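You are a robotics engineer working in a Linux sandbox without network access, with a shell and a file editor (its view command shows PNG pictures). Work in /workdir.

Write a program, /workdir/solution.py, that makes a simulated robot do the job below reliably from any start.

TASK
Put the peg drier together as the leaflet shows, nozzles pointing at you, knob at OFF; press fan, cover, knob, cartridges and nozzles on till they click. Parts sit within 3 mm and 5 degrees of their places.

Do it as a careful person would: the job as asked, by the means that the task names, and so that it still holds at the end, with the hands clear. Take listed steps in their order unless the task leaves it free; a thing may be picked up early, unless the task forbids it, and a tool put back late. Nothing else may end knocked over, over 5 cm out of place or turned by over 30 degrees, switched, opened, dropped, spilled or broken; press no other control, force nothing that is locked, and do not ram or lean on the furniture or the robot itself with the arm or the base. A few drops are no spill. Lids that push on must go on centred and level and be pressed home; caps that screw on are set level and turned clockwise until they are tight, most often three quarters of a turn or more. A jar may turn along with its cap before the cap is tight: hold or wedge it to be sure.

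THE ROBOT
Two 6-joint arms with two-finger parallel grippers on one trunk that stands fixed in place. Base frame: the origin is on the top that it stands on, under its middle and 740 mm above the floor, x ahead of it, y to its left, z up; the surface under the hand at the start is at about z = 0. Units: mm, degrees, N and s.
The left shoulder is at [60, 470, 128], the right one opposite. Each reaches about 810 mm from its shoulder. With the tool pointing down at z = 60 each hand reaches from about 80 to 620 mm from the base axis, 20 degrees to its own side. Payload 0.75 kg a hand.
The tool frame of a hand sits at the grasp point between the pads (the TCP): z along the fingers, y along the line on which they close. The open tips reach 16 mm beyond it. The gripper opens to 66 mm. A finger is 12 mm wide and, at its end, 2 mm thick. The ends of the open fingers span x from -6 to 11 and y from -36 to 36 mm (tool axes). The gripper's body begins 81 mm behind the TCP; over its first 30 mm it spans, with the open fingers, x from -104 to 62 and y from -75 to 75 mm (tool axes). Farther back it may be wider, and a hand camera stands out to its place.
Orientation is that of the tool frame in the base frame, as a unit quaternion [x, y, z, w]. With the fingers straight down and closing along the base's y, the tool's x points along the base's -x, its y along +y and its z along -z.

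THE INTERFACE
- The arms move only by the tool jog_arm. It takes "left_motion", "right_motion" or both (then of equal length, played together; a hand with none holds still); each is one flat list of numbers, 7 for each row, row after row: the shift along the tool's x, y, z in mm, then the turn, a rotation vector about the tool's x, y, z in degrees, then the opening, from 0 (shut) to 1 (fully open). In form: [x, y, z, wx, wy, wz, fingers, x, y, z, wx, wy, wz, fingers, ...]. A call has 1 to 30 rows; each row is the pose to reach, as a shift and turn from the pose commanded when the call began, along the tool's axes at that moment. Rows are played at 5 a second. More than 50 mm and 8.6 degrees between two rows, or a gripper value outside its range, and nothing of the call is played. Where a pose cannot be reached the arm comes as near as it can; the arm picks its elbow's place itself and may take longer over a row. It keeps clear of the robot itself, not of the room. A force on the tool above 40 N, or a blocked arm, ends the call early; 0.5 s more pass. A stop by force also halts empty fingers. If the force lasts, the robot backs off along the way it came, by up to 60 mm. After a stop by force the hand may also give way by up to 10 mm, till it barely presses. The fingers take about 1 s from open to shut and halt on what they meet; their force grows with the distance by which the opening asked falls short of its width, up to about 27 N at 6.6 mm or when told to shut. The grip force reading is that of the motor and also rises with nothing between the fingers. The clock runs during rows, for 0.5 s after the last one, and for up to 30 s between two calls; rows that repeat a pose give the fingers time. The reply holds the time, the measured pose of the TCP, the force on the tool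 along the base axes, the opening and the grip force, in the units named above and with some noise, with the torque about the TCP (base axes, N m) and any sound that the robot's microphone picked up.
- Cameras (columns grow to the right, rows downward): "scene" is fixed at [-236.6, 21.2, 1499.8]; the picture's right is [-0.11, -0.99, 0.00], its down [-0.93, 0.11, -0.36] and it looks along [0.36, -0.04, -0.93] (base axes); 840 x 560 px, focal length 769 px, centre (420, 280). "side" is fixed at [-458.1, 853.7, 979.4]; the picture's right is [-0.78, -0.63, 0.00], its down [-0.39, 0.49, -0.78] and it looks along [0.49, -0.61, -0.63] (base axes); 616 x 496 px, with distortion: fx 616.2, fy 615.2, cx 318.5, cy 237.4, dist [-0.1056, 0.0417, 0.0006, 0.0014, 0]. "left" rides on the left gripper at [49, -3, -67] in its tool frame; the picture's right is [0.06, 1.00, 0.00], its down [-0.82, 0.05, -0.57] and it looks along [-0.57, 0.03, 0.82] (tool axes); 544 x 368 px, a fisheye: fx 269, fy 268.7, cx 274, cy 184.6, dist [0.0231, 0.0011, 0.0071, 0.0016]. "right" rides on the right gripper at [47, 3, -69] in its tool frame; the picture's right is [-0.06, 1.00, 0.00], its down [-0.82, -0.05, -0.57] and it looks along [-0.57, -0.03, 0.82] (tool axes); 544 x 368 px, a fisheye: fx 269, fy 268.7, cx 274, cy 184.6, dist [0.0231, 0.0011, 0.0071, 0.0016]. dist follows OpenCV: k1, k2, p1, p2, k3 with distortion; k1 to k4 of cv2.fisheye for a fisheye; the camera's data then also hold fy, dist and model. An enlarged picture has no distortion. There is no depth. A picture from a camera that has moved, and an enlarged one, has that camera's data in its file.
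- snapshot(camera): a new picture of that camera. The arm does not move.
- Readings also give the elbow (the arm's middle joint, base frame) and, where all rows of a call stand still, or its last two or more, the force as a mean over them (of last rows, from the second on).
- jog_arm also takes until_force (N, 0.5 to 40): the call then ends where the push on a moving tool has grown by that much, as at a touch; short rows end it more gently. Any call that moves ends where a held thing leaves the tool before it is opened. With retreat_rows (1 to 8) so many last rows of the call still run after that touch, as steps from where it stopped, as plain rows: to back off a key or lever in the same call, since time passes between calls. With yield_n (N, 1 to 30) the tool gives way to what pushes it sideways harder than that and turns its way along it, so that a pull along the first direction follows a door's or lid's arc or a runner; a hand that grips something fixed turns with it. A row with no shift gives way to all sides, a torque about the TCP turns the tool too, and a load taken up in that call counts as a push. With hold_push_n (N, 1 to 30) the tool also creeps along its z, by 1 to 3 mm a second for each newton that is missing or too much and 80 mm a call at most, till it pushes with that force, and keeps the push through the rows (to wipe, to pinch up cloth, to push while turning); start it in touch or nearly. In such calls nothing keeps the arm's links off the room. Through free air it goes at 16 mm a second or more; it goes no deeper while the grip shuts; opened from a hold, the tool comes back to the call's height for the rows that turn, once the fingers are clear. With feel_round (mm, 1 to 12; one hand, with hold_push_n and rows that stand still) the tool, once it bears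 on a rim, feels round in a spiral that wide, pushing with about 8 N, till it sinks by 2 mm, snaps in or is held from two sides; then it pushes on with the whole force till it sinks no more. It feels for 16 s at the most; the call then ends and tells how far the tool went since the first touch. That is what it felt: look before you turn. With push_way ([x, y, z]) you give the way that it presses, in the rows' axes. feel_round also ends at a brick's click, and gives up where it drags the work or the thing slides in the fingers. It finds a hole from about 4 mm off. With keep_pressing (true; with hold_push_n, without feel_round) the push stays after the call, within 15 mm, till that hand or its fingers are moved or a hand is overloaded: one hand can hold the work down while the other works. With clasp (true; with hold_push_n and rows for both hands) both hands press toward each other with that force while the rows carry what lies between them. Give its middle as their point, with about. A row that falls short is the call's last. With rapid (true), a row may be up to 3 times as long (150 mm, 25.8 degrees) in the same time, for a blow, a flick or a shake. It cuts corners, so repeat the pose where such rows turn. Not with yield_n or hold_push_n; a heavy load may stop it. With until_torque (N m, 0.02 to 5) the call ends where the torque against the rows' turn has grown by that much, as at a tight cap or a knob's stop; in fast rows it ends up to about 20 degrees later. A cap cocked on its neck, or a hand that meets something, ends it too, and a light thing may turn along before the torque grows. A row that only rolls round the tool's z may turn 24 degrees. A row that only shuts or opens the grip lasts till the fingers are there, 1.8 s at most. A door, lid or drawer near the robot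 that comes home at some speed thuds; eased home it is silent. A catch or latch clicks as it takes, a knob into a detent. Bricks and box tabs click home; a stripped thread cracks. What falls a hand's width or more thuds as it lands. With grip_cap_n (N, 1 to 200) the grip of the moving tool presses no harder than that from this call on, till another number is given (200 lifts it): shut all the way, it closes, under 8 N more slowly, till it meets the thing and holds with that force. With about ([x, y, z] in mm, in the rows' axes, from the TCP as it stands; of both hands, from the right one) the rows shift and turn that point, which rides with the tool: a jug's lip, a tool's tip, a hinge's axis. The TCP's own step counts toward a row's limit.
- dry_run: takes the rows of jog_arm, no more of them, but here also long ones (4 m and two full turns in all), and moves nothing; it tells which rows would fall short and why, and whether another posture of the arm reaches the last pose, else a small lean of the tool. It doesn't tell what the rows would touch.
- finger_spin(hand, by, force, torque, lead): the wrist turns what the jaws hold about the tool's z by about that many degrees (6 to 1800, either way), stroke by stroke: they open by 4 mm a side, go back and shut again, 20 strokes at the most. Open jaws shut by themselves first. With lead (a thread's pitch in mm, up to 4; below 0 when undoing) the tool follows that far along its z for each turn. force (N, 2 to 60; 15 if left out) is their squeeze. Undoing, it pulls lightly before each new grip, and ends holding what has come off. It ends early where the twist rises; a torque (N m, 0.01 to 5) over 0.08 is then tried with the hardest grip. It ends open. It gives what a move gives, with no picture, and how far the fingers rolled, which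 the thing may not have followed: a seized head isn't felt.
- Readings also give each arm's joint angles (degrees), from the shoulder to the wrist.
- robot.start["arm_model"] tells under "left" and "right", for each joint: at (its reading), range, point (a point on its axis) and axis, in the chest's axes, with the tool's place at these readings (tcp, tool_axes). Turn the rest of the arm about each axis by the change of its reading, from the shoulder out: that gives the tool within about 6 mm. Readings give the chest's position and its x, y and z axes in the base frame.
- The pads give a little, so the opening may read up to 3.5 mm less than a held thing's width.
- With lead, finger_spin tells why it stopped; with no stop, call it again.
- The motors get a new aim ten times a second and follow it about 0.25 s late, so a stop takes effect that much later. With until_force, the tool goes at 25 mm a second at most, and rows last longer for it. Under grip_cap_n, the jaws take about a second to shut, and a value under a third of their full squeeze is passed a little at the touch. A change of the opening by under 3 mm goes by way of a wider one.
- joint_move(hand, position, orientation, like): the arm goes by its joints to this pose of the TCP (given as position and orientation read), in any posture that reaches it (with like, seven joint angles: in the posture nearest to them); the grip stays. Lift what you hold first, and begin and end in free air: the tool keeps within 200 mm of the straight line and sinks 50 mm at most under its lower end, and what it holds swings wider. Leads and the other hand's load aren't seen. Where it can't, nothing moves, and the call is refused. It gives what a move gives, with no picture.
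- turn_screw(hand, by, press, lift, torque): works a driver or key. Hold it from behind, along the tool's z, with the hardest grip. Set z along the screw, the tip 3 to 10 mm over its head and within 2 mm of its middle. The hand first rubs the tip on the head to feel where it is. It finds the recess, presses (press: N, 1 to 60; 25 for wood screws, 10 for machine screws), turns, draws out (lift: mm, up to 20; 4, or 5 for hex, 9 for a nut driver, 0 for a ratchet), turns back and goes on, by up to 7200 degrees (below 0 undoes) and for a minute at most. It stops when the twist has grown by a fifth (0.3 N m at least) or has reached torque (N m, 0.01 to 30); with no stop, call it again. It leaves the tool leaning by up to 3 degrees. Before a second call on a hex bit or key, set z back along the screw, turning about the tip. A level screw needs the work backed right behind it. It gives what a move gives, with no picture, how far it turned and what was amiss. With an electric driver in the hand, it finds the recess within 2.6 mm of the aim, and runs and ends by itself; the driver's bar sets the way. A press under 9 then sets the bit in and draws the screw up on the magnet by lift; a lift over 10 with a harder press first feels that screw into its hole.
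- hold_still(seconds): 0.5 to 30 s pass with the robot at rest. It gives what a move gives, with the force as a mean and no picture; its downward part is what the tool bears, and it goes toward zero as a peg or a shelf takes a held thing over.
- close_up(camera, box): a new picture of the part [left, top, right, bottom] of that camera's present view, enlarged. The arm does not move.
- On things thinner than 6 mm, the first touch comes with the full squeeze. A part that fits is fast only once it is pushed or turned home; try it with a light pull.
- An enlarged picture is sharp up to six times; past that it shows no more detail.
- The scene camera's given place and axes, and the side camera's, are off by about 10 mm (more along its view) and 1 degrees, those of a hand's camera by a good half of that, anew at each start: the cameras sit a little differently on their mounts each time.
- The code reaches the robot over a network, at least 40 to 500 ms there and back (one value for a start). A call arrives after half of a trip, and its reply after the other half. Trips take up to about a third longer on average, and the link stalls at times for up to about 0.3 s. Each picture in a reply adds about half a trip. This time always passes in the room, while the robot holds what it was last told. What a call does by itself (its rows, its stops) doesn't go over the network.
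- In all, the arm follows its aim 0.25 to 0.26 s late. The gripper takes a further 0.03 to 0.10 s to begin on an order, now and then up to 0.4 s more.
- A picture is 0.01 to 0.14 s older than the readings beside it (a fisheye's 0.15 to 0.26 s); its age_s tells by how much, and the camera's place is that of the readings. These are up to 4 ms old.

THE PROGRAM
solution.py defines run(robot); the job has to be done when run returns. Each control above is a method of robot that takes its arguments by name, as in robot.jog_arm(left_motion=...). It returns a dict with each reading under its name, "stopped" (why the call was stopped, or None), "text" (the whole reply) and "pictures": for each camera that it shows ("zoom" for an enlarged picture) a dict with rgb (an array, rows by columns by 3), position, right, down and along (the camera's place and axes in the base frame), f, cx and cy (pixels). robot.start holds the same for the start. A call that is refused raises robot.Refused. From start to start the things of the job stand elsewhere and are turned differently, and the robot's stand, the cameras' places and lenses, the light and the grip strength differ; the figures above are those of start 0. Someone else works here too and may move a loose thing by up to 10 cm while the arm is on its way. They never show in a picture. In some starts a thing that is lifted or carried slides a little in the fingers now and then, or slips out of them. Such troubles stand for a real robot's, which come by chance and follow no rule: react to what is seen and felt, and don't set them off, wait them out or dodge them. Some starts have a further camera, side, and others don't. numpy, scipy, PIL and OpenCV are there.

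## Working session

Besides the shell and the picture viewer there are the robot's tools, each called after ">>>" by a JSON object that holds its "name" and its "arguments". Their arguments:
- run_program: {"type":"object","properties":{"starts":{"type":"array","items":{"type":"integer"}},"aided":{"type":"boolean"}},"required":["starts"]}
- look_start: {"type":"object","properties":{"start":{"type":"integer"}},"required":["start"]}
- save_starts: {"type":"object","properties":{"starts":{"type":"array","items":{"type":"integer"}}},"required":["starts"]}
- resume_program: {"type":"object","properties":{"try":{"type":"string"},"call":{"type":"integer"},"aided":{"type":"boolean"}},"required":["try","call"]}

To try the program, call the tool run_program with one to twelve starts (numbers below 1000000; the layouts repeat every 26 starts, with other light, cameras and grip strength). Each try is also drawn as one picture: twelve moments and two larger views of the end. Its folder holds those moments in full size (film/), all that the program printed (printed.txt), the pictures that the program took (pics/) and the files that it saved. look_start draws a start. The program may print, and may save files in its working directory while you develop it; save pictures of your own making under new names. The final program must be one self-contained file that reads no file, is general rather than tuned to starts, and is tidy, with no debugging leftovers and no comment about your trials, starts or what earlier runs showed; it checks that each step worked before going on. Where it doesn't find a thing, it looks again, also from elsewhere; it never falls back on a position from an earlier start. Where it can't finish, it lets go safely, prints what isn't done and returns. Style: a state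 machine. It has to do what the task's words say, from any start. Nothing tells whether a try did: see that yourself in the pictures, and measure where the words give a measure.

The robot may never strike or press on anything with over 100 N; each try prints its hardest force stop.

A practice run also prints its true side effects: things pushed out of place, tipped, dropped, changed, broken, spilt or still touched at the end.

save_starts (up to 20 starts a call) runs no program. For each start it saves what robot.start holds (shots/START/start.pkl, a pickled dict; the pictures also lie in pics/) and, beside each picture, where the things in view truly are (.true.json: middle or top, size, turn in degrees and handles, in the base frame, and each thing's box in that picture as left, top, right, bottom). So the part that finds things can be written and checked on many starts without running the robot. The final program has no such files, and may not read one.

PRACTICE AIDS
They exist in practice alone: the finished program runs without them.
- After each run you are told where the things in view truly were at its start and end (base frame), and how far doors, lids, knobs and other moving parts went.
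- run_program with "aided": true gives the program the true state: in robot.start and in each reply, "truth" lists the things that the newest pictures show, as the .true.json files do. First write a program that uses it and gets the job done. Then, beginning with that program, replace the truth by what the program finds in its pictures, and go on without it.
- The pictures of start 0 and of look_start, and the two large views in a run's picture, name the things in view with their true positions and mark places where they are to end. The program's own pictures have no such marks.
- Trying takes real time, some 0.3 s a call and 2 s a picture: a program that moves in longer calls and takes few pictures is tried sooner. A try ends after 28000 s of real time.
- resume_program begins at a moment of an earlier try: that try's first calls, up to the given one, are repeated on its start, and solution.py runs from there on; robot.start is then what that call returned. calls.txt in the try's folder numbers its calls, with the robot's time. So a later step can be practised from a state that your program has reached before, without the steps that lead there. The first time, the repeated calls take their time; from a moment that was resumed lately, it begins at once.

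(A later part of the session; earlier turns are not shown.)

>>> {"name": "run_program", "arguments": {"starts": [226,330,323,1,53,79,209,13,39,91,221,243], "aided": false}}

```text
start 226: the program ran to its end; ended at 1796 s after 1203 calls; force stops 0; side effects: none; picture: runs/030_start226/film.png
truly, at the start (base frame, mm): peg drier base middle [390.0, 31.0, 38.0], turned 103.0 degrees; air filter middle [545.0, 387.0, 13.0], turned 161.0 degrees; drip tray middle [92.0, 194.0, 8.0], turned -56.0 degrees; drip tray middle [362.0, 342.0, 8.0], turned -12.0 degrees; riser tube middle [562.0, -353.0, 82.0], turned 2.0 degrees; riser tube middle [492.0, -168.0, 48.0], turned 164.0 degrees; riser tube middle [581.0, -457.0, 82.0], turned -102.0 degrees; riser tube middle [188.0, -367.0, 82.0], turned -142.0 degrees; fan wheel middle [217.0, 402.0, 16.0], turned -166.0 degrees; filter cover middle [214.0, 33.0, 13.0], turned -178.0 degrees; timer knob middle [232.0, -225.0, 10.0], turned 128.0 degrees; scent cartridge middle [186.0, -148.0, 20.0], turned 10.0 degrees; scent cartridge middle [541.0, -549.0, 20.0], turned 74.0 degrees; air nozzle middle [240.0, -258.0, 15.0], turned -30.0 degrees; air nozzle middle [286.0, -353.0, 43.0], turned 94.0 degrees; air nozzle middle [370.0, -396.0, 51.0], turned -82.0 degrees
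truly, at the end (base frame, mm): peg drier base middle [309.0, 32.0, 38.0], turned -90.0 degrees; air filter middle [355.0, 31.0, 68.0], turned -123.0 degrees; drip tray middle [309.0, 152.0, 70.0], turned 90.0 degrees; drip tray middle [310.0, -89.0, 70.0], turned 90.0 degrees; riser tube middle [359.0, 152.0, 124.0], turned 122.0 degrees; riser tube middle [360.0, -88.0, 124.0], turned 155.0 degrees; riser tube middle [260.0, -89.0, 124.0], turned -41.0 degrees; riser tube middle [259.0, 152.0, 124.0], turned 172.0 degrees; fan wheel middle [354.0, 32.0, 58.0], turned 14.0 degrees; filter cover middle [354.0, 32.0, 75.0], turned 11.0 degrees; timer knob middle [257.0, 31.0, 73.0], turned -89.0 degrees; scent cartridge middle [304.0, -26.0, 82.0], turned 90.0 degrees; scent cartridge middle [304.0, 90.0, 82.0], turned 90.0 degrees; air nozzle middle [349.0, 151.0, 230.0], turned -91.0 degrees; air nozzle middle [250.0, -89.0, 230.0], turned -91.0 degrees; air nozzle middle [350.0, -87.0, 230.0], turned -91.0 degrees
The drier is put together. calls 1203 t=1796 cpu=224 setbacks 3

start 330: the program ran to its end; ended at 1950 s after 1427 calls; force stops 0; side effects: none; picture: runs/030_start330/film.png
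truly, at the start (base frame, mm): peg drier base middle [390.0, 31.0, 38.0], turned 103.0 degrees; air filter middle [545.0, 387.0, 13.0], turned 161.0 degrees; drip tray middle [92.0, 194.0, 8.0], turned -56.0 degrees; drip tray middle [363.0, 342.0, 8.0], turned -12.0 degrees; riser tube middle [562.0, -353.0, 82.0], turned 2.0 degrees; riser tube middle [492.0, -168.0, 48.0], turned 164.0 degrees; riser tube middle [581.0, -457.0, 82.0], turned -102.0 degrees; riser tube middle [188.0, -367.0, 82.0], turned -142.0 degrees; fan wheel middle [217.0, 401.0, 16.0], turned -166.0 degrees; filter cover middle [214.0, 33.0, 13.0], turned -178.0 degrees; timer knob middle [232.0, -225.0, 10.0], turned 127.0 degrees; scent cartridge middle [186.0, -148.0, 20.0], turned 10.0 degrees; scent cartridge middle [541.0, -549.0, 20.0], turned 74.0 degrees; air nozzle middle [240.0, -258.0, 15.0], turned -30.0 degrees; air nozzle middle [285.0, -353.0, 43.0], turned 94.0 degrees; air nozzle middle [370.0, -396.0, 51.0], turned -82.0 degrees
truly, at the end (base frame, mm): peg drier base middle [309.0, 34.0, 38.0], turned -91.0 degrees; air filter middle [354.0, 32.0, 68.0], turned 57.0 degrees; drip tray middle [311.0, 153.0, 70.0], turned 89.0 degrees; drip tray middle [307.0, -86.0, 70.0], turned 89.0 degrees; riser tube middle [356.0, -87.0, 124.0], turned 47.0 degrees; riser tube middle [261.0, 155.0, 124.0], turned 148.0 degrees; riser tube middle [361.0, 153.0, 124.0], turned 54.0 degrees; riser tube middle [256.0, -85.0, 124.0], turned 127.0 degrees; fan wheel middle [354.0, 33.0, 58.0], turned -77.0 degrees; filter cover middle [354.0, 33.0, 75.0], turned -107.0 degrees; timer knob middle [257.0, 34.0, 73.0], turned -91.0 degrees; scent cartridge middle [303.0, -24.0, 82.0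], turned 89.0 degrees; scent cartridge middle [305.0, 92.0, 83.0], turned 89.0 degrees; air nozzle middle [351.0, 152.0, 230.0], turned -90.0 degrees; air nozzle middle [246.0, -85.0, 230.0], turned -92.0 degrees; air nozzle middle [346.0, -87.0, 230.0], turned -90.0 degrees
The drier is put together. calls 1427 t=1950 cpu=191 setbacks 3

start 323: the program ran to its end; ended at 1935 s after 623 calls; force stops 0; side effects: none; picture: runs/030_start323/film.png
truly, at the start (base frame, mm): peg drier base middle [423.0, -64.0, 38.0], turned -90.0 degrees; air filter middle [215.0, 170.0, 13.0], turned -81.0 degrees; drip tray middle [77.0, 168.0, 8.0], turned -160.0 degrees; drip tray middle [411.0, 272.0, 8.0], turned 134.0 degrees; riser tube middle [604.0, -323.0, 82.0], turned 43.0 degrees; riser tube middle [238.0, -546.0, 18.0], turned 48.0 degrees; riser tube middle [566.0, -404.0, 82.0], turned -105.0 degrees; riser tube middle [589.0, -499.0, 82.0], turned 4.0 degrees; fan wheel middle [291.0, 410.0, 16.0], turned 83.0 degrees; filter cover middle [173.0, 14.0, 13.0], turned 146.0 degrees; timer knob middle [107.0, -265.0, 10.0], turned 41.0 degrees; scent cartridge middle [216.0, -348.0, 20.0], turned -57.0 degrees; scent cartridge middle [483.0, -523.0, 20.0], turned 126.0 degrees; air nozzle middle [370.0, -277.0, 51.0], turned -78.0 degrees; air nozzle middle [370.0, -332.0, 51.0], turned -105.0 degrees; air nozzle middle [370.0, -396.0, 51.0], turned -82.0 degrees
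truly, at the end (base frame, mm): peg drier base middle [423.0, -64.0, 38.0], turned -90.0 degrees; air filter middle [468.0, -64.0, 68.0], turned 40.0 degrees; drip tray middle [77.0, 168.0, 8.0], turned -160.0 degrees; drip tray middle [411.0, 272.0, 8.0], turned 134.0 degrees; riser tube middle [604.0, -323.0, 82.0], turned 43.0 degrees; riser tube middle [238.0, -546.0, 18.0], turned 48.0 degrees; riser tube middle [566.0, -404.0, 82.0], turned -105.0 degrees; riser tube middle [589.0, -499.0, 82.0], turned 4.0 degrees; fan wheel middle [468.0, -64.0, 58.0], turned 142.0 degrees; filter cover middle [173.0, 14.0, 13.0], turned 146.0 degrees; timer knob middle [107.0, -265.0, 10.0], turned 41.0 degrees; scent cartridge middle [216.0, -348.0, 20.0], turned -57.0 degrees; scent cartridge middle [483.0, -523.0, 20.0], turned 126.0 degrees; air nozzle middle [370.0, -277.0, 51.0], turned -78.0 degrees; air nozzle middle [370.0, -332.0, 51.0], turned -105.0 degrees; air nozzle middle [370.0, -396.0, 51.0], turned -82.0 degrees
Not done: cover, cartridge, cartridge, knob, tray, tray, tube, tube, tube, tube, nozzle, nozzle, nozzle, nozzle calls 623 t=1935 cpu=1210 setbacks 42

start 1: the program ran to its end; ended at 1654 s after 1185 calls; force stops 0; side effects: none; picture: runs/030_start1/film.png
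truly, at the start (base frame, mm): peg drier base middle [407.0, -17.0, 38.0], turned 83.0 degrees; air filter middle [110.0, 286.0, 13.0], turned 66.0 degrees; drip tray middle [472.0, 242.0, 8.0], turned -93.0 degrees; drip tray middle [349.0, 393.0, 8.0], turned 170.0 degrees; riser tube middle [168.0, -78.0, 82.0], turned -43.0 degrees; riser tube middle [216.0, -404.0, 82.0], turned -166.0 degrees; riser tube middle [674.0, -385.0, 82.0], turned -123.0 degrees; riser tube middle [534.0, -367.0, 82.0], turned -22.0 degrees; fan wheel middle [459.0, 343.0, 16.0], turned -83.0 degrees; filter cover middle [228.0, 459.0, 13.0], turned -51.0 degrees; timer knob middle [221.0, -317.0, 10.0], turned -100.0 degrees; scent cartridge middle [290.0, -549.0, 20.0], turned 164.0 degrees; scent cartridge middle [179.0, -207.0, 20.0], turned 39.0 degrees; air nozzle middle [295.0, -236.0, 51.0], turned 68.0 degrees; air nozzle middle [313.0, -302.0, 51.0], turned -101.0 degrees; air nozzle middle [301.0, -401.0, 51.0], turned -170.0 degrees
truly, at the end (base frame, mm): peg drier base middle [300.0, -2.0, 38.0], turned -91.0 degrees; air filter middle [345.0, -3.0, 68.0], turned -59.0 degrees; drip tray middle [298.0, -122.0, 70.0], turned -91.0 degrees; drip tray middle [302.0, 118.0, 70.0], turned 88.0 degrees; riser tube middle [347.0, -124.0, 124.0], turned -75.0 degrees; riser tube middle [247.0, -121.0, 124.0], turned 134.0 degrees; riser tube middle [252.0, 119.0, 124.0], turned -65.0 degrees; riser tube middle [352.0, 116.0, 124.0], turned 52.0 degrees; fan wheel middle [345.0, -3.0, 58.0], turned -159.0 degrees; filter cover middle [345.0, -3.0, 75.0], turned 111.0 degrees; timer knob middle [248.0, -1.0, 73.0], turned -93.0 degrees; scent cartridge middle [293.0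, -60.0, 82.0], turned -91.0 degrees; scent cartridge middle [296.0, 56.0, 82.0], turned 89.0 degrees; air nozzle middle [237.0, -121.0, 230.0], turned -90.0 degrees; air nozzle middle [242.0, 119.0, 230.0], turned -92.0 degrees; air nozzle middle [337.0, -123.0, 230.0], turned -91.0 degrees
The drier is put together. calls 1185 t=1654 cpu=171 setbacks 3

start 53: the program ran to its end; ended at 2002 s after 1214 calls; force stops 0; side effects: none; picture: runs/030_start53/film.png
truly, at the start (base frame, mm): peg drier base middle [407.0, -17.0, 38.0], turned 83.0 degrees; air filter middle [110.0, 286.0, 13.0], turned 66.0 degrees; drip tray middle [472.0, 242.0, 8.0], turned -93.0 degrees; drip tray middle [349.0, 393.0, 8.0], turned 170.0 degrees; riser tube middle [168.0, -78.0, 82.0], turned -43.0 degrees; riser tube middle [217.0, -405.0, 82.0], turned -168.0 degrees; riser tube middle [674.0, -385.0, 82.0], turned -123.0 degrees; riser tube middle [534.0, -367.0, 82.0], turned -22.0 degrees; fan wheel middle [459.0, 343.0, 16.0], turned -83.0 degrees; filter cover middle [228.0, 459.0, 13.0], turned -51.0 degrees; timer knob middle [221.0, -317.0, 10.0], turned -100.0 degrees; scent cartridge middle [290.0, -549.0, 20.0], turned 164.0 degrees; scent cartridge middle [179.0, -207.0, 20.0], turned 39.0 degrees; air nozzle middle [295.0, -236.0, 51.0], turned 68.0 degrees; air nozzle middle [313.0, -302.0, 51.0], turned -101.0 degrees; air nozzle middle [301.0, -401.0, 51.0], turned -170.0 degrees
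truly, at the end (base frame, mm): peg drier base middle [302.0, -2.0, 38.0], turned -91.0 degrees; air filter middle [347.0, -2.0, 68.0], turned -66.0 degrees; drip tray middle [300.0, -123.0, 70.0], turned 89.0 degrees; drip tray middle [304.0, 118.0, 70.0], turned 89.0 degrees; riser tube middle [350.0, -123.0, 124.0], turned -74.0 degrees; riser tube middle [250.0, -121.0, 124.0], turned 131.0 degrees; riser tube middle [254.0, 119.0, 124.0], turned -63.0 degrees; riser tube middle [354.0, 117.0, 124.0], turned 53.0 degrees; fan wheel middle [347.0, -3.0, 58.0], turned -159.0 degrees; filter cover middle [347.0, -3.0, 75.0], turned 111.0 degrees; timer knob middle [250.0, -1.0, 73.0], turned -93.0 degrees; scent cartridge middle [296.0, -60.0, 82.0], turned -91.0 degrees; scent cartridge middle [298.0, 56.0, 82.0], turned 89.0 degrees; air nozzle middle [240.0, -121.0, 230.0], turned -92.0 degrees; air nozzle middle [244.0, 119.0, 230.0], turned -90.0 degrees; air nozzle middle [340.0, -123.0, 230.0], turned -91.0 degrees
The drier is put together. calls 1214 t=2002 cpu=131 setbacks 0

start 79: the program ran to its end; ended at 2085 s after 1067 calls; force stops 0; side effects: none; picture: runs/030_start79/film.png
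truly, at the start (base frame, mm): peg drier base middle [407.0, -17.0, 38.0], turned 83.0 degrees; air filter middle [110.0, 286.0, 13.0], turned 66.0 degrees; drip tray middle [472.0, 241.0, 8.0], turned -93.0 degrees; drip tray middle [349.0, 393.0, 8.0], turned 170.0 degrees; riser tube middle [168.0, -78.0, 82.0], turned -43.0 degrees; riser tube middle [216.0, -405.0, 82.0], turned -166.0 degrees; riser tube middle [673.0, -385.0, 82.0], turned -123.0 degrees; riser tube middle [533.0, -368.0, 82.0], turned -22.0 degrees; fan wheel middle [459.0, 343.0, 16.0], turned -83.0 degrees; filter cover middle [228.0, 459.0, 13.0], turned -51.0 degrees; timer knob middle [221.0, -317.0, 10.0], turned -100.0 degrees; scent cartridge middle [290.0, -549.0, 20.0], turned 164.0 degrees; scent cartridge middle [179.0, -207.0, 20.0], turned 39.0 degrees; air nozzle middle [295.0, -236.0, 51.0], turned 68.0 degrees; air nozzle middle [313.0, -302.0, 51.0], turned -101.0 degrees; air nozzle middle [301.0, -401.0, 51.0], turned -170.0 degrees
truly, at the end (base frame, mm): peg drier base middle [304.0, 1.0, 38.0], turned -90.0 degrees; air filter middle [349.0, 1.0, 68.0], turned -55.0 degrees; drip tray middle [472.0, 241.0, 8.0], turned -93.0 degrees; drip tray middle [349.0, 393.0, 8.0], turned 170.0 degrees; riser tube middle [516.0, 554.0, 82.0], turned 107.0 degrees; riser tube middle [216.0, -405.0, 82.0], turned -166.0 degrees; riser tube middle [673.0, -385.0, 82.0], turned -123.0 degrees; riser tube middle [533.0, -368.0, 82.0], turned -22.0 degrees; fan wheel middle [349.0, 1.0, 58.0], turned -159.0 degrees; filter cover middle [349.0, 1.0, 75.0], turned 130.0 degrees; timer knob middle [221.0, -317.0, 10.0], turned -100.0 degrees; scent cartridge middle [290.0, -549.0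, 20.0], turned 164.0 degrees; scent cartridge middle [299.0, -57.0, 82.0], turned 90.0 degrees; air nozzle middle [295.0, -236.0, 51.0], turned 68.0 degrees; air nozzle middle [313.0, -302.0, 51.0], turned -101.0 degrees; air nozzle middle [301.0, -401.0, 51.0], turned -170.0 degrees
Not done: cartridge, knob, tray, tray, tube, tube, tube, tube, nozzle, nozzle, nozzle, nozzle calls 1067 t=2085 cpu=481 setbacks 42

start 209: the simulator could not run this start; take another

start 13: the program ran to its end; ended at 2866 s after 1423 calls; force stops 0; side effects: none; picture: runs/030_start13/film.png
truly, at the start (base frame, mm): peg drier base middle [345.0, 34.0, 38.0], turned -88.0 degrees; air filter middle [225.0, 516.0, 13.0], turned -72.0 degrees; drip tray middle [363.0, 270.0, 8.0], turned -88.0 degrees; drip tray middle [462.0, 411.0, 8.0], turned -88.0 degrees; riser tube middle [231.0, -322.0, 82.0], turned 43.0 degrees; riser tube middle [422.0, -248.0, 90.0], turned -90.0 degrees; riser tube middle [328.0, -527.0, 82.0], turned 128.0 degrees; riser tube middle [508.0, -365.0, 82.0], turned 34.0 degrees; fan wheel middle [169.0, 18.0, 16.0], turned -171.0 degrees; filter cover middle [155.0, 173.0, 13.0], turned -8.0 degrees; timer knob middle [37.0, -127.0, 10.0], turned 142.0 degrees; scent cartridge middle [253.0, -226.0, 20.0], turned 52.0 degrees; scent cartridge middle [88.0, -324.0, 20.0], turned 88.0 degrees; air nozzle middle [327.0, -191.0, 51.0], turned -78.0 degrees; air nozzle middle [318.0, -253.0, 51.0], turned 76.0 degrees; air nozzle middle [328.0, -310.0, 51.0], turned -82.0 degrees
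truly, at the end (base frame, mm): peg drier base middle [345.0, 34.0, 38.0], turned -88.0 degrees; air filter middle [225.0, 516.0, 13.0], turned -72.0 degrees; drip tray middle [363.0, 270.0, 8.0], turned -88.0 degrees; drip tray middle [462.0, 411.0, 8.0], turned -88.0 degrees; riser tube middle [231.0, -322.0, 82.0], turned 43.0 degrees; riser tube middle [422.0, -248.0, 90.0], turned -90.0 degrees; riser tube middle [328.0, -527.0, 82.0], turned 128.0 degrees; riser tube middle [508.0, -365.0, 82.0], turned 34.0 degrees; fan wheel middle [169.0, 18.0, 16.0], turned -171.0 degrees; filter cover middle [155.0, 173.0, 13.0], turned -8.0 degrees; timer knob middle [37.0, -127.0, 10.0], turned 142.0 degrees; scent cartridge middle [253.0, -226.0, 20.0], turned 52.0 degrees; scent cartridge middle [88.0, -324.0, 20.0], turned 88.0 degrees; air nozzle middle [327.0, -191.0, 51.0], turned -78.0 degrees; air nozzle middle [318.0, -253.0, 51.0], turned 76.0 degrees; air nozzle middle [328.0, -310.0, 51.0], turned -82.0 degrees
Not done: fan, filter, cover, cartridge, cartridge, knob, tray, tray, tube, tube, tube, tube, nozzle, nozzle, nozzle, nozzle calls 1423 t=2866 cpu=241 setbacks 40

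start 39: the program ran to its end; ended at 3495 s after 1744 calls; force stops 0; side effects: none; picture: runs/030_start39/film.png
truly, at the start (base frame, mm): peg drier base middle [345.0, 34.0, 38.0], turned -88.0 degrees; air filter middle [225.0, 516.0, 13.0], turned -72.0 degrees; drip tray middle [363.0, 270.0, 8.0], turned -88.0 degrees; drip tray middle [462.0, 411.0, 8.0], turned -88.0 degrees; riser tube middle [231.0, -322.0, 82.0], turned 43.0 degrees; riser tube middle [422.0, -248.0, 90.0], turned -90.0 degrees; riser tube middle [328.0, -527.0, 82.0], turned 128.0 degrees; riser tube middle [508.0, -365.0, 82.0], turned 34.0 degrees; fan wheel middle [169.0, 18.0, 16.0], turned -171.0 degrees; filter cover middle [155.0, 173.0, 13.0], turned -8.0 degrees; timer knob middle [37.0, -127.0, 10.0], turned 142.0 degrees; scent cartridge middle [253.0, -226.0, 20.0], turned 52.0 degrees; scent cartridge middle [88.0, -324.0, 20.0], turned 88.0 degrees; air nozzle middle [327.0, -191.0, 51.0], turned -78.0 degrees; air nozzle middle [318.0, -253.0, 51.0], turned 76.0 degrees; air nozzle middle [328.0, -310.0, 51.0], turned -82.0 degrees
truly, at the end (base frame, mm): peg drier base middle [345.0, 34.0, 38.0], turned -88.0 degrees; air filter middle [390.0, 36.0, 68.0], turned -5.0 degrees; drip tray middle [341.0, 153.0, 70.0], turned 92.0 degrees; drip tray middle [350.0, -85.0, 70.0], turned -88.0 degrees; riser tube middle [390.0, 156.0, 124.0], turned 81.0 degrees; riser tube middle [400.0, -84.0, 124.0], turned -42.0 degrees; riser tube middle [290.0, 152.0, 124.0], turned -91.0 degrees; riser tube middle [300.0, -88.0, 124.0], turned 81.0 degrees; fan wheel middle [390.0, 36.0, 58.0], turned -109.0 degrees; filter cover middle [390.0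, 36.0, 75.0], turned -141.0 degrees; timer knob middle [293.0, 32.0, 73.0], turned -89.0 degrees; scent cartridge middle [342.0, -24.0, 82.0], turned 93.0 degrees; scent cartridge middle [338.0, 92.0, 82.0], turned -87.0 degrees; air nozzle middle [290.0, -88.0, 230.0], turned -87.0 degrees; air nozzle middle [382.0, 155.0, 231.0], turned -90.0 degrees; air nozzle middle [281.0, 152.0, 230.0], turned -88.0 degrees
The drier is put together. calls 1744 t=3494 cpu=222 setbacks 13

start 91: the program ran to its end; ended at 1728 s after 1043 calls; force stops 0; side effects: none; picture: runs/030_start91/film.png
truly, at the start (base frame, mm): peg drier base middle [345.0, 34.0, 38.0], turned -88.0 degrees; air filter middle [225.0, 516.0, 13.0], turned -72.0 degrees; drip tray middle [363.0, 270.0, 8.0], turned -88.0 degrees; drip tray middle [462.0, 412.0, 8.0], turned -88.0 degrees; riser tube middle [231.0, -322.0, 82.0], turned 44.0 degrees; riser tube middle [422.0, -248.0, 90.0], turned -90.0 degrees; riser tube middle [328.0, -526.0, 82.0], turned 128.0 degrees; riser tube middle [508.0, -364.0, 82.0], turned 34.0 degrees; fan wheel middle [169.0, 18.0, 16.0], turned -171.0 degrees; filter cover middle [155.0, 173.0, 13.0], turned -8.0 degrees; timer knob middle [37.0, -127.0, 10.0], turned 142.0 degrees; scent cartridge middle [253.0, -226.0, 20.0], turned 52.0 degrees; scent cartridge middle [88.0, -324.0, 20.0], turned 88.0 degrees; air nozzle middle [327.0, -191.0, 51.0], turned -78.0 degrees; air nozzle middle [318.0, -253.0, 51.0], turned 76.0 degrees; air nozzle middle [328.0, -310.0, 51.0], turned -82.0 degrees
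truly, at the end (base frame, mm): peg drier base middle [345.0, 34.0, 38.0], turned -88.0 degrees; air filter middle [390.0, 37.0, 68.0], turned -8.0 degrees; drip tray middle [341.0, 154.0, 70.0], turned 92.0 degrees; drip tray middle [350.0, -85.0, 70.0], turned 92.0 degrees; riser tube middle [390.0, 156.0, 124.0], turned 91.0 degrees; riser tube middle [400.0, -84.0, 124.0], turned -42.0 degrees; riser tube middle [291.0, 152.0, 124.0], turned -78.0 degrees; riser tube middle [300.0, -87.0, 124.0], turned 82.0 degrees; fan wheel middle [390.0, 36.0, 58.0], turned -109.0 degrees; filter cover middle [390.0, 36.0, 75.0], turned -140.0 degrees; timer knob middle [293.0, 32.0, 73.0], turned -88.0 degrees; scent cartridge middle [342.0, -24.0, 82.0], turned 92.0 degrees; scent cartridge middle [338.0, 92.0, 83.0], turned -87.0 degrees; air nozzle middle [290.0, -88.0, 230.0], turned -87.0 degrees; air nozzle middle [380.0, 156.0, 230.0], turned -89.0 degrees; air nozzle middle [281.0, 152.0, 230.0], turned -88.0 degrees
The drier is put together. calls 1043 t=1728 cpu=111 setbacks 2

start 221: the program ran to its end; ended at 1975 s after 1149 calls; force stops 0; side effects: none; picture: runs/030_start221/film.png
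truly, at the start (base frame, mm): peg drier base middle [345.0, 34.0, 38.0], turned -88.0 degrees; air filter middle [225.0, 516.0, 13.0], turned -72.0 degrees; drip tray middle [363.0, 270.0, 8.0], turned -88.0 degrees; drip tray middle [462.0, 411.0, 8.0], turned -88.0 degrees; riser tube middle [231.0, -322.0, 82.0], turned 43.0 degrees; riser tube middle [422.0, -248.0, 90.0], turned -90.0 degrees; riser tube middle [328.0, -527.0, 82.0], turned 128.0 degrees; riser tube middle [508.0, -365.0, 82.0], turned 34.0 degrees; fan wheel middle [169.0, 18.0, 16.0], turned -171.0 degrees; filter cover middle [155.0, 173.0, 13.0], turned -8.0 degrees; timer knob middle [37.0, -127.0, 10.0], turned 142.0 degrees; scent cartridge middle [253.0, -226.0, 20.0], turned 52.0 degrees; scent cartridge middle [88.0, -324.0, 20.0], turned 88.0 degrees; air nozzle middle [327.0, -191.0, 51.0], turned -78.0 degrees; air nozzle middle [318.0, -253.0, 51.0], turned 76.0 degrees; air nozzle middle [328.0, -310.0, 51.0], turned -82.0 degrees
truly, at the end (base frame, mm): peg drier base middle [311.0, 14.0, 38.0], turned -86.0 degrees; air filter middle [357.0, 16.0, 68.0], turned 98.0 degrees; drip tray middle [319.0, -106.0, 70.0], turned -86.0 degrees; drip tray middle [304.0, 134.0, 70.0], turned 93.0 degrees; riser tube middle [269.0, -109.0, 124.0], turned 3.0 degrees; riser tube middle [369.0, -103.0, 124.0], turned -68.0 degrees; riser tube middle [253.0, 130.0, 124.0], turned -71.0 degrees; riser tube middle [354.0, 137.0, 124.0], turned 120.0 degrees; fan wheel middle [356.0, 17.0, 58.0], turned 89.0 degrees; filter cover middle [356.0, 17.0, 75.0], turned -168.0 degrees; timer knob middle [260.0, 10.0, 73.0], turned -85.0 degrees; scent cartridge middle [310.0, -45.0, 83.0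], turned 95.0 degrees; scent cartridge middle [303.0, 71.0, 82.0], turned -86.0 degrees; air nozzle middle [260.0, -109.0, 230.0], turned -86.0 degrees; air nozzle middle [344.0, 136.0, 230.0], turned -86.0 degrees; air nozzle middle [243.0, 130.0, 230.0], turned -86.0 degrees
The drier is put together. calls 1149 t=1975 cpu=133 setbacks 4

start 243: the program ran to its end; ended at 1727 s after 1026 calls; force stops 0; side effects: none; picture: runs/030_start243/film.png
truly, at the start (base frame, mm): peg drier base middle [296.0, -106.0, 38.0], turned -174.0 degrees; air filter middle [123.0, 323.0, 13.0], turned 116.0 degrees; drip tray middle [285.0, 131.0, 8.0], turned 156.0 degrees; drip tray middle [267.0, 390.0, 8.0], turned 2.0 degrees; riser tube middle [555.0, -285.0, 82.0], turned -92.0 degrees; riser tube middle [239.0, -463.0, 82.0], turned -102.0 degrees; riser tube middle [529.0, -424.0, 82.0], turned -174.0 degrees; riser tube middle [262.0, -258.0, 82.0], turned -16.0 degrees; fan wheel middle [445.0, 69.0, 16.0], turned 176.0 degrees; filter cover middle [155.0, 62.0, 13.0], turned -137.0 degrees; timer knob middle [175.0, -257.0, 10.0], turned 123.0 degrees; scent cartridge middle [85.0, -303.0, 20.0], turned 139.0 degrees; scent cartridge middle [601.0, -379.0, 20.0], turned 76.0 degrees; air nozzle middle [336.0, -280.0, 51.0], turned -81.0 degrees; air nozzle middle [334.0, -335.0, 51.0], turned -108.0 degrees; air nozzle middle [331.0, -399.0, 51.0], turned -85.0 degrees
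truly, at the end (base frame, mm): peg drier base middle [309.0, -12.0, 38.0], turned -92.0 degrees; air filter middle [354.0, -14.0, 68.0], turned -80.0 degrees; drip tray middle [305.0, -132.0, 70.0], turned 88.0 degrees; drip tray middle [313.0, 108.0, 70.0], turned -92.0 degrees; riser tube middle [263.0, 110.0, 124.0], turned -78.0 degrees; riser tube middle [255.0, -130.0, 124.0], turned 46.0 degrees; riser tube middle [363.0, 106.0, 124.0], turned -71.0 degrees; riser tube middle [355.0, -133.0, 124.0], turned -48.0 degrees; fan wheel middle [354.0, -14.0, 58.0], turned 129.0 degrees; filter cover middle [354.0, -14.0, 75.0], turned -139.0 degrees; timer knob middle [257.0, -11.0, 73.0], turned -92.0 degrees; scent cartridge middle [306.0, 46.0, 82.0], turned -93.0 degrees; scent cartridge middle [302.0, -70.0, 83.0], turned -92.0 degrees; air nozzle middle [253.0, 110.0, 230.0], turned -93.0 degrees; air nozzle middle [345.0, -134.0, 230.0], turned -90.0 degrees; air nozzle middle [352.0, 106.0, 230.0], turned -93.0 degrees
The drier is put together. calls 1026 t=1727 cpu=137 setbacks 2
```

```bash
cd /workdir
for n in 323 79 13 39; do echo "== $n"; grep SETBACK runs/030_start$n/log.txt | sed 's/#.*//' | sort | uniq -c | sort -rn | head -6; done; for n in 226 330 1 91 221 243; do echo "== $n"; grep SETBACK runs/030_start$n/log.txt | cut -c1-130; done
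```

```text
== 323
      7   SETBACK no cover can be brought to its place 
== 79
      6   SETBACK no cartridge can be brought to its place 
      1   SETBACK no filter can be brought to its place 
== 13
     40   SETBACK the right arm cannot look at the base 
== 39
     13   SETBACK the sightings of the base do not agree 
== 226
  SETBACK the cover is not where it was #77
  SETBACK stopped in row 3 (left hand): the held thing left the tool; the commanded pose is now the measured one #176
  SETBACK a pose was out of reach #995
== 330
  SETBACK stopped in row 3 (left hand): the held thing left the tool; the commanded pose is now the measured one #166
  SETBACK the filter does not sit in its place #435
  SETBACK a pose was out of reach #1209
== 1
  SETBACK the base is not where it was #100
  SETBACK stopped in row 3 (left hand): the held thing left the tool; the commanded pose is now the measured one #145
  SETBACK stopped in row 3 (right hand): the held thing left the tool; the commanded pose is now the measured one #194
== 91
  SETBACK the sightings of the base do not agree #60
  SETBACK the sightings of the base do not agree #123
== 221
  SETBACK the sightings of the base do not agree #64
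  SETBACK the sightings of the base do not agree #131
  SETBACK the sightings of the base do not agree #192
  SETBACK the base is not where it was #297
== 243
  SETBACK the fingers did not shut on the tray #82
  SETBACK stopped in row 3 (left hand): the held thing left the tool; the commanded pose is now the measured one #188
```

```bash
cd /workdir && cat src/f_plan.py
```

```text
# ---------------------------------------------------------------- planning

HEADINGS = np.arange(0, 360, 15.0)
LEANS = (-90, -75, -60, -48, -35, -25, -12, 0, 12, 25, 35, 48, 60, 75, 90)
FACING = -90.0
COLLAR_OPENING = 50.0
HOOK_PLAY = 16.0


class Hold:
    """The ways to grip one kind of part: a row for each place of the pads and lean, a column for each heading.

    `widths` gives the part's width between the pads at the headings that suit it, or at any. `twists` tells how
    far the shut fingers would push on the part above their pads, and so turn it.
    """

    def __init__(self, model, places, widths, best_lean=0.0):
        self.model = model
        rows = np.array([(*place, lean, rank) for rank, place in enumerate(places) for lean in LEANS])
        aside, height, self.leans, rank = rows.T[..., None]
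        self.grasps = turn(Z, HEADINGS) @ shift(aside, 0, height) @ turn(Y, 180 + self.leans) @ shift(z=-PAD)
        self.widths = np.array([widths.get(heading % 180, widths.get("any", np.inf)) for heading in HEADINGS])
        self.opening = min(max(widths.values()) + 15, FULL_OPENING)
        self.back = max(60, model.height - height.min() + 30)
        unsuited = np.where(np.isinf(self.widths), np.inf, 0)
        self.costs = np.minimum(((self.leans - best_lean) / 30) ** 2, 3) + rank.clip(0, 1) + unsuited
        beads = np.vstack([hand_beads(self.opening), [48, 0, -68, 30]])
        way_in = self.grasps[:, :, None] @ shift(z=np.array([0, -15, -30, -50]))
        self.costs[clearance(carry(way_in, beads[:, :3]), beads[:, 3], model.solids, 10).min(2) < 2.5] = np.inf
        shanks = [[finger_points(width, way)[18:] for way in (-1, 1)] for width in self.widths.clip(0, FULL_OPENING)]
        shanks = carry(self.grasps, np.reshape(shanks, (len(HEADINGS), -1, 3)))
        self.twists = (1.5 - clearance(shanks, np.zeros(1), model.solids, 10)).clip(0)

    def turned(self, costs, angle):
        """The costs of the grasps once the part is turned by the angle."""
        return np.roll(costs, -round(angle / 15), axis=1)

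    def over_turns(self, costs):
        """The least cost of each grasp over the turns that leave the part looking the same, and that turn."""
        angles = np.arange(0, 360, self.model.period or 15)
        options = np.array([self.turned(costs, angle) for angle in angles])
        return options.min(0), angles[options.argmin(0)]


HOLDS = {hold.model: hold for hold in (
    Hold(FAN, [(0, 23)], {"any": 14}),
    Hold(FILTER, [(0, 18)], {"any": 51}),
    Hold(COVER, [(0, 16)], {"any": 59}),
    Hold(CARTRIDGE, [(0, 28)], {90: 18, 0: 30}),
    Hold(KNOB, [(0, 11)], {"any": 32}),
    Hold(TRAY, [(0, 10), (25, 10), (-25, 10)], {90: 58}),
    Hold(TUBE, [(0, 120), (0, 85), (0, 50)], {"any": 30}, -10),
    Hold(NOZZLE, [(0, 25)], {"any": 34}, -10),
)}
TRAY_WALLS = [block((x - 1, x + 1), (-85, 85), (0, 16)) for x in (-28, 28)]
HOOK = Hold(Model("inside of a tray", None, [block((-29, 29), (-85, 85), (0, 2)), *TRAY_WALLS]), [(0, 13)], {"any": 0})


@dataclass
class Move:
    """One arm takes a part, with one of the grasps of a Hold, to a pose on the table or in a seat."""
    cost: float
    arm: Arm = None
    thing: Thing = None
    choice: tuple = None
    goal: np.ndarray = None
    seat: Seat = None
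    dragged: bool = False

    @property
    def hold(self):
        return HOOK if self.dragged else HOLDS[self.thing.model]

    @property
    def tool(self):
        """The pose in which the hand takes the part."""
        return self.thing.pose @ self.hold.grasps[self.choice]


NO_MOVE = Move(np.inf)


def cheapest(moves):
    return min([NO_MOVE, *moves], key=lambda move: move.cost)


def least(costs):
    """The least of the costs, and its row and column."""
    return costs.min(), np.unravel_index(costs.argmin(), costs.shape)


def strain(joints):
    """A cost for postures near a joint's limit or at full stretch."""
    room, stretch = slack(joints), (55 - joints[..., 2]).clip(0)
    return np.where(room > 0, 4 / (room.clip(0) + 2) + (stretch / 14) ** 2, np.inf)


def viewpoints(arm, target, distance, solids, room=25):
    """Clear postures from which the hand's camera sees the target, above the fingers, at that distance."""
    lean, heading, spin = np.array([(0, 0, spin) for spin in range(0, 360, 30)]
                                   + list(product((16, 32, 45), range(0, 360, 45), range(0, 360, 30)))).T
    sights = shift(*target) @ turn(Z, heading) @ turn(Y, 180 + lean) @ turn(Z, spin) @ shift(z=-distance)
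    joints = arm.solve(sights @ inv(arm.camera @ turn(X, 12)))
    good = slack(joints) > 5
    if good.any():
        good[good] = arm.gaps(joints[good], solids, load=arm.load()) > room
    return joints[good], lean[good]


class Planner:
    """Chooses which arm takes which part where, and how the base is turned."""

    def __init__(self, world, arms):
        self.world, self.arms = world, arms
        self.failures = []

    def costs(self, arm, hold, pose, solids, lift=40.0, among=True):
        """For each grasp of a part at this pose, how awkward it is to reach, leave and lift from there."""
        tools = pose @ hold.grasps
        stations = [tools, tools @ shift(z=-25), tools @ shift(z=-hold.back), shift(z=lift) @ tools]
        joints = arm.solve(np.stack(stations, 2))
        costs = strain(joints).max(2)
        costs[(np.ptp(joints, axis=2).max(-1) > 60) | ~np.asarray(among)] = np.inf
        possible = np.isfinite(costs)
        if possible.any():
            gaps = arm.gaps(joints[possible], solids, hold.opening, limit=16).min(1)
            costs[possible] += np.where(gaps > 1.5, 16 / gaps.clip(1) - 1, np.inf)
        for tool in (tool for failed, tool in self.failures if failed is arm):
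            apart = motion_of(inv(tool) @ tools.reshape(-1, 4, 4)).reshape(*costs.shape, 6)
            costs += 6 * np.exp(-(norm(apart) / 40) ** 2)
        return costs

    def pick_costs(self, arm, thing, without=()):
        hold, solids = HOLDS[thing.model], self.world.obstacles([thing, *without])
        return hold.costs + self.costs(arm, hold, thing.pose, solids, among=np.isfinite(hold.costs))

    def seat_costs(self, arm, seat, solids):
        hold, well = HOLDS[seat.model], 9 * (seat.model is FAN)
        pose = shift(z=well) @ self.world.at_seat(seat).pose
        elbows = np.nan_to_num(arm.solve(shift(z=seat.entry) @ pose @ hold.grasps)[..., 2])
        unsure = (hold.leans / 35) ** 4 + ((61 - elbows).clip(0) / (6 if seat.model in (TUBE, TRAY) else 12)) ** 2
        unsure += 5 * (np.cos(np.radians(HEADINGS)) ** 4 + hold.twists) * (seat.model is NOZZLE)
        return hold.over_turns(self.costs(arm, hold, pose, solids, seat.entry + 30) + unsure)

    def spots(self, model, arms, solids, count):
        """Roomy places on the table within the reach of all these arms, best first."""
        places = np.array(list(product(range(80, 600, 15), range(-570, 571, 15), [12.0])))
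        places = places[(np.abs(carry(inv(self.world.table.pose), places)[:, :2]) < (360, 540)).all(1)]
        costs = sum(((norm(places - place_of(arm.foot)) - 400) / 200) ** 6 for arm in arms)
        places, costs = places[costs < 14], costs[costs < 14]
        gaps = clearance(places[:, None], np.array([min(model.radius, 28)]), solids, 70)
        costs, chosen = costs + np.where(gaps > 8, 100 / gaps.clip(1), np.inf), []
        while len(chosen) < count and np.isfinite(costs).any():
            chosen += [shift(*places[costs.argmin(), :2])]
            costs[norm(places - places[costs.argmin()]) < 40] = np.inf
        return chosen

    def set_downs(self, arm, picks, onward=None, keep_out=(), without=()):
        """Yields moves that stand a part on the table; `picks` maps parts of one kind to their grasps' costs.

        `onward` is an arm that is to take the part from there, with the costs of its grasps at the seat.
        """
        picks = {thing: costs for thing, costs in picks.items() if np.isfinite(costs).any()}
        if not picks:
            return
        model = next(iter(picks)).model
        hold, arms = HOLDS[model], {arm, onward[0] if onward else arm}
        things = self.world.fixtures() + self.world.things([*without, *(picks if len(picks) == 1 else ())])
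        for spot in self.spots(model, arms, things + list(keep_out), 6):
            there = {each: self.costs(each, hold, spot, things + GUARDS + [FLOOR]) for each in arms}
            gaps = Thing(model, spot @ turn(Z, HEADINGS)).gap(things + list(keep_out))
            for angle, gap in zip(HEADINGS[gaps > 6], gaps[gaps > 6]):
                later = (hold.costs + hold.turned(there[onward[0]], angle) + onward[1]).min() if onward else 0
                for thing, costs in picks.items():
                    cost, choice = least(costs + hold.turned(there[arm], angle))
                    yield Move(cost + later + 40 / gap, arm, thing, choice, spot @ turn(Z, angle))

    def lay_downs(self, arm, thing, picks, without=()):
        """Yields moves that lay a lying part where it is easier to stand up; `picks` are its grasps' costs."""
        model, hold = thing.model, HOLDS[thing.model]
        if thing.upright or not model.lies or np.isinf(picks).all():
            return
        rest = max(model.lies, key=lambda rest: rest[Z, :3] @ thing.pose[Z, :3])
        from_above = np.isfinite(hold.costs) & (tilt_of(rest @ hold.grasps) > 130)
        things = self.world.fixtures() + self.world.things([thing, *without])
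        for spot in self.spots(model, [arm], things, 4):
            standing = self.costs(arm, hold, spot, things + GUARDS + [FLOOR]).min(1, keepdims=True)
            for pose in spot @ turn(Z, HEADINGS[::2]) @ rest:
                gap = Thing(model, pose).gap(things)
                if gap > 10:
                    there = self.costs(arm, hold, pose, things + GUARDS + [FLOOR], among=from_above)
                    cost, choice = least(picks + there)
                    yield Move(cost + (hold.costs + there + standing).min() + 40 / gap, arm, thing, choice, pose)

    def drags(self, thing, without=()):
        """Yields moves that hook the fingers into a tray and pull it sideways, to where they can straddle it."""
        if thing.model is not TRAY or not thing.upright:
            return
        hold, without = HOLDS[TRAY], [thing, *without]
        solids, things = self.world.obstacles(without), self.world.things(without)
        for arm, distance in product(self.arms, (-60, -35, 35, 60)):
            goal = thing.pose @ shift(distance)
            on_table = (np.abs(carry(inv(self.world.table.pose) @ goal, TRAY.corners)[:, :2]) < (400, 600)).all()
            if on_table and Thing(TRAY, goal).gap(self.world.fixtures() + things) > 3:
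                ends = thing.pose, goal @ shift(np.sign(distance) * HOOK_PLAY)
                cost, choice = least(HOOK.costs + sum(self.costs(arm, HOOK, pose, solids) for pose in ends))
                later = min((hold.costs + self.costs(each, hold, goal, solids)).min() for each in self.arms)
                yield Move(cost + later + 2, arm, thing, choice, goal, dragged=True)

    def toward(self, seat, without=()):
        """The best first move for filling a seat: straight there, or by way of the table."""
        loose, room = [thing for thing in self.world.loose if thing not in without], self.world.at_seat(seat).solids()
        squatters = {thing for thing in loose if thing.gap(room) < -3}
        things = [thing for thing in loose if thing.model is seat.model and squatters <= {thing}]
        picks = {arm: {thing: self.pick_costs(arm, thing, without) for thing in things} for arm in self.arms}
        places = {arm: self.seat_costs(arm, seat, self.world.obstacles(without)) for arm in self.arms}
        moves = []
        for arm, thing in product(self.arms, things):
            cost, choice = least(picks[arm][thing] + places[arm][0])
            moves += [Move(cost - 3, arm, thing, choice, seat.pose @ turn(Z, places[arm][1][choice]), seat)]
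        for arm, other in product(self.arms, repeat=2):
            floor = min([costs.min() for costs in picks[arm].values()], default=np.inf) + places[other][0].min()
            if floor + 3 < cheapest(moves).cost:
                moves += self.set_downs(arm, picks[arm], (other, places[other][0]), without=without)
        onward = min((costs + HOLDS[seat.model].costs).min() for costs, _ in places.values()) + 6
        for arm, thing in product(self.arms, things):
            if picks[arm][thing].min() + onward + 6 < cheapest(moves).cost:
                moves += [replace(move, cost=move.cost + onward)
                          for move in self.lay_downs(arm, thing, picks[arm][thing], without)]
        for thing in things:
            if onward + 4 < cheapest(moves).cost:
                moves += [replace(move, cost=move.cost + onward) for move in self.drags(thing, without)]
        return cheapest(moves)

    def aside(self, thing, keep_out):
        """The best move that gets a part out of the way."""
        picks = {arm: self.pick_costs(arm, thing) for arm in self.arms}
        move = cheapest(move for arm in self.arms for move in self.set_downs(arm, {thing: picks[arm]}, None, keep_out))
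        if move is NO_MOVE:
            move = cheapest(move for arm in self.arms for move in self.lay_downs(arm, thing, picks[arm]))
        if min(costs.min() for costs in picks.values()) > 8:
            move = cheapest([move, *self.drags(thing)])
        return move

    def put_away(self, move):
        """The best way to free a hand that is in the middle of a move."""
        picks = np.full(move.hold.costs.shape, np.inf)
        picks[move.choice] = 0
        best = cheapest(self.set_downs(move.arm, {move.thing: picks}))
        return cheapest(self.lay_downs(move.arm, move.thing, picks)) if best is NO_MOVE else best

    def hemmed_in(self, seat, step):
        """How hard a seat would be to reach if it were the last of its step."""
        others = solids_of(self.world.at_seat(other) for other in step if other is not seat)
        solids = self.world.obstacles(self.world.loose) + others
        return min((self.seat_costs(arm, seat, solids)[0] + HOLDS[seat.model].costs).min() for arm in self.arms)

    def next_move(self, step):
        """The next move of a step, which may be to shift a part that is in the way."""
        seats = [seat for seat in step if not seat.filled]
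        if len(seats) > 1:
            seats.sort(key=lambda seat: -self.hemmed_in(seat, step))
        move = self.toward(seats[0])
        if move is not NO_MOVE:
            return move
        loose = self.world.loose
        wanted = [thing for thing in loose if thing.model is seats[0].model] + [self.world.at_seat(seats[0])]
        for thing in sorted(loose, key=lambda thing: min(norm(thing.middle - near.middle) for near in wanted)):
            if self.toward(seats[0], [thing]) is not NO_MOVE:
                keep_out = [lathe((130, 0), (130, 60)).at(level(near.pose, 0)) for near in wanted + [thing]]
                move = self.aside(thing, keep_out)
                if move is not NO_MOVE:
                    return move
        return cheapest(self.toward(seat) for seat in seats[1:])

    def base_paths(self):
        """Ways to slide the base to a free place and turn its front to the robot, best first.

        Each comes with the poses of its first stroke, the room it sweeps and the parts that stand there.
        """
        start, fixtures = self.world.base.pose, self.world.fixtures()
        rim = np.vstack([rectangle(0, 0, z, 162, 97, spacing=20)[:, :3] for z in (-50, -12)] + [BASE.solids[0].corners])
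        needed, options = wrap(FACING - yaw_of(start)), []
        angles = [angle + 3 * np.sign(angle) for angle in (needed, needed - 360 * np.sign(needed)) if abs(angle) < 200]
        for x, y, angle, wait in product(range(255, 346, 15), range(-60, 91, 15), angles, (0, 3, 6)):
            turns = np.append(np.zeros(wait), np.linspace(0, angle, 8 + int(abs(angle) / 7)))
            slide = np.array([x, y, DECK]) - place_of(start)
            path = shift(*np.outer(slide, np.minimum(np.arange(len(turns)) / 7, 1))) @ start @ turn(Z, turns)
            gaps = clearance(carry(path, rim), np.zeros(1), fixtures, 15)
            if gaps.min() < min(gaps[0] - 1, 10) or gaps[7:].min() < 10:
                continue
            swept = [BASE.solids[0].at(pose) for pose in path]
            ahead = [thing for thing in self.world.loose if thing.gap(swept) < 10]
            first = path[np.abs(turns) <= (abs(angle) / 2 if abs(angle) > 110 else 111)]
            cost = len(ahead) + np.hypot(x - 300, y + 10) / 50 + norm(slide) * (1 + wait / 3) / 100 + abs(angle) / 100
            options += [(cost, first, swept, ahead)]
        return [option[1:] for option in sorted(options, key=lambda option: option[0])]

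    def collar_paths(self, path):
        """Tool poses for two hands that come down on opposite collars, take the base along the path and rise."""
        lean, heading = np.array(list(product((0, -12, 12, -24, 24), HEADINGS))).T
        hands = shift(z=4.5 + np.abs(lean) / 12) @ turn(Z, heading) @ turn(Y, 180 + lean) @ shift(-3, 0, -13)
        raised = np.vstack([shift(z=50) @ path[:1], path, shift(z=50) @ path[-1:]])
        solids, best = self.world.obstacles([self.world.base]), (np.inf, None)
        for x, y in SOCKETS:
            total, tools, others = 0.0, {}, []
            for arm, way in zip(self.arms, (1, -1)):
                options = raised @ shift(way * x, way * y) @ hands[:, None]
                joints = arm.solve(options)
                costs = strain(joints).max(1) + (lean / 15) ** 2
                costs[np.abs(np.diff(joints, axis=1)).max((1, 2)) > 25] = np.inf
                possible = np.isfinite(costs)
                if not possible.any():
                    break
                gaps = np.min([arm.gaps(joints[possible, k], solids + (others[k] if others else []), COLLAR_OPENING)
                               for k in range(len(raised))], 0)
                costs[possible] += np.where(gaps > 8, 60 / gaps.clip(1), np.inf)
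                total, tools[arm] = total + costs.min(), options[costs.argmin()]
                others = [arm.solids(posture) for posture in joints[costs.argmin()]] if np.isfinite(total) else []
            else:
                best = min(best, (total, tools), key=lambda entry: entry[0])
        return best[1]

    def next_for_base(self):
        """What to do next for turning the base: a move that clears a part away, or else the hands' paths."""
        for path, swept, ahead in self.base_paths()[:12]:
            moves = (self.aside(thing, swept) for thing in ahead)
            move = next((move for move in moves if move is not NO_MOVE), NO_MOVE)
            tools = None if ahead else self.collar_paths(path)
            if tools or move is not NO_MOVE:
                return move, tools and (path, tools)
        return NO_MOVE, None
```

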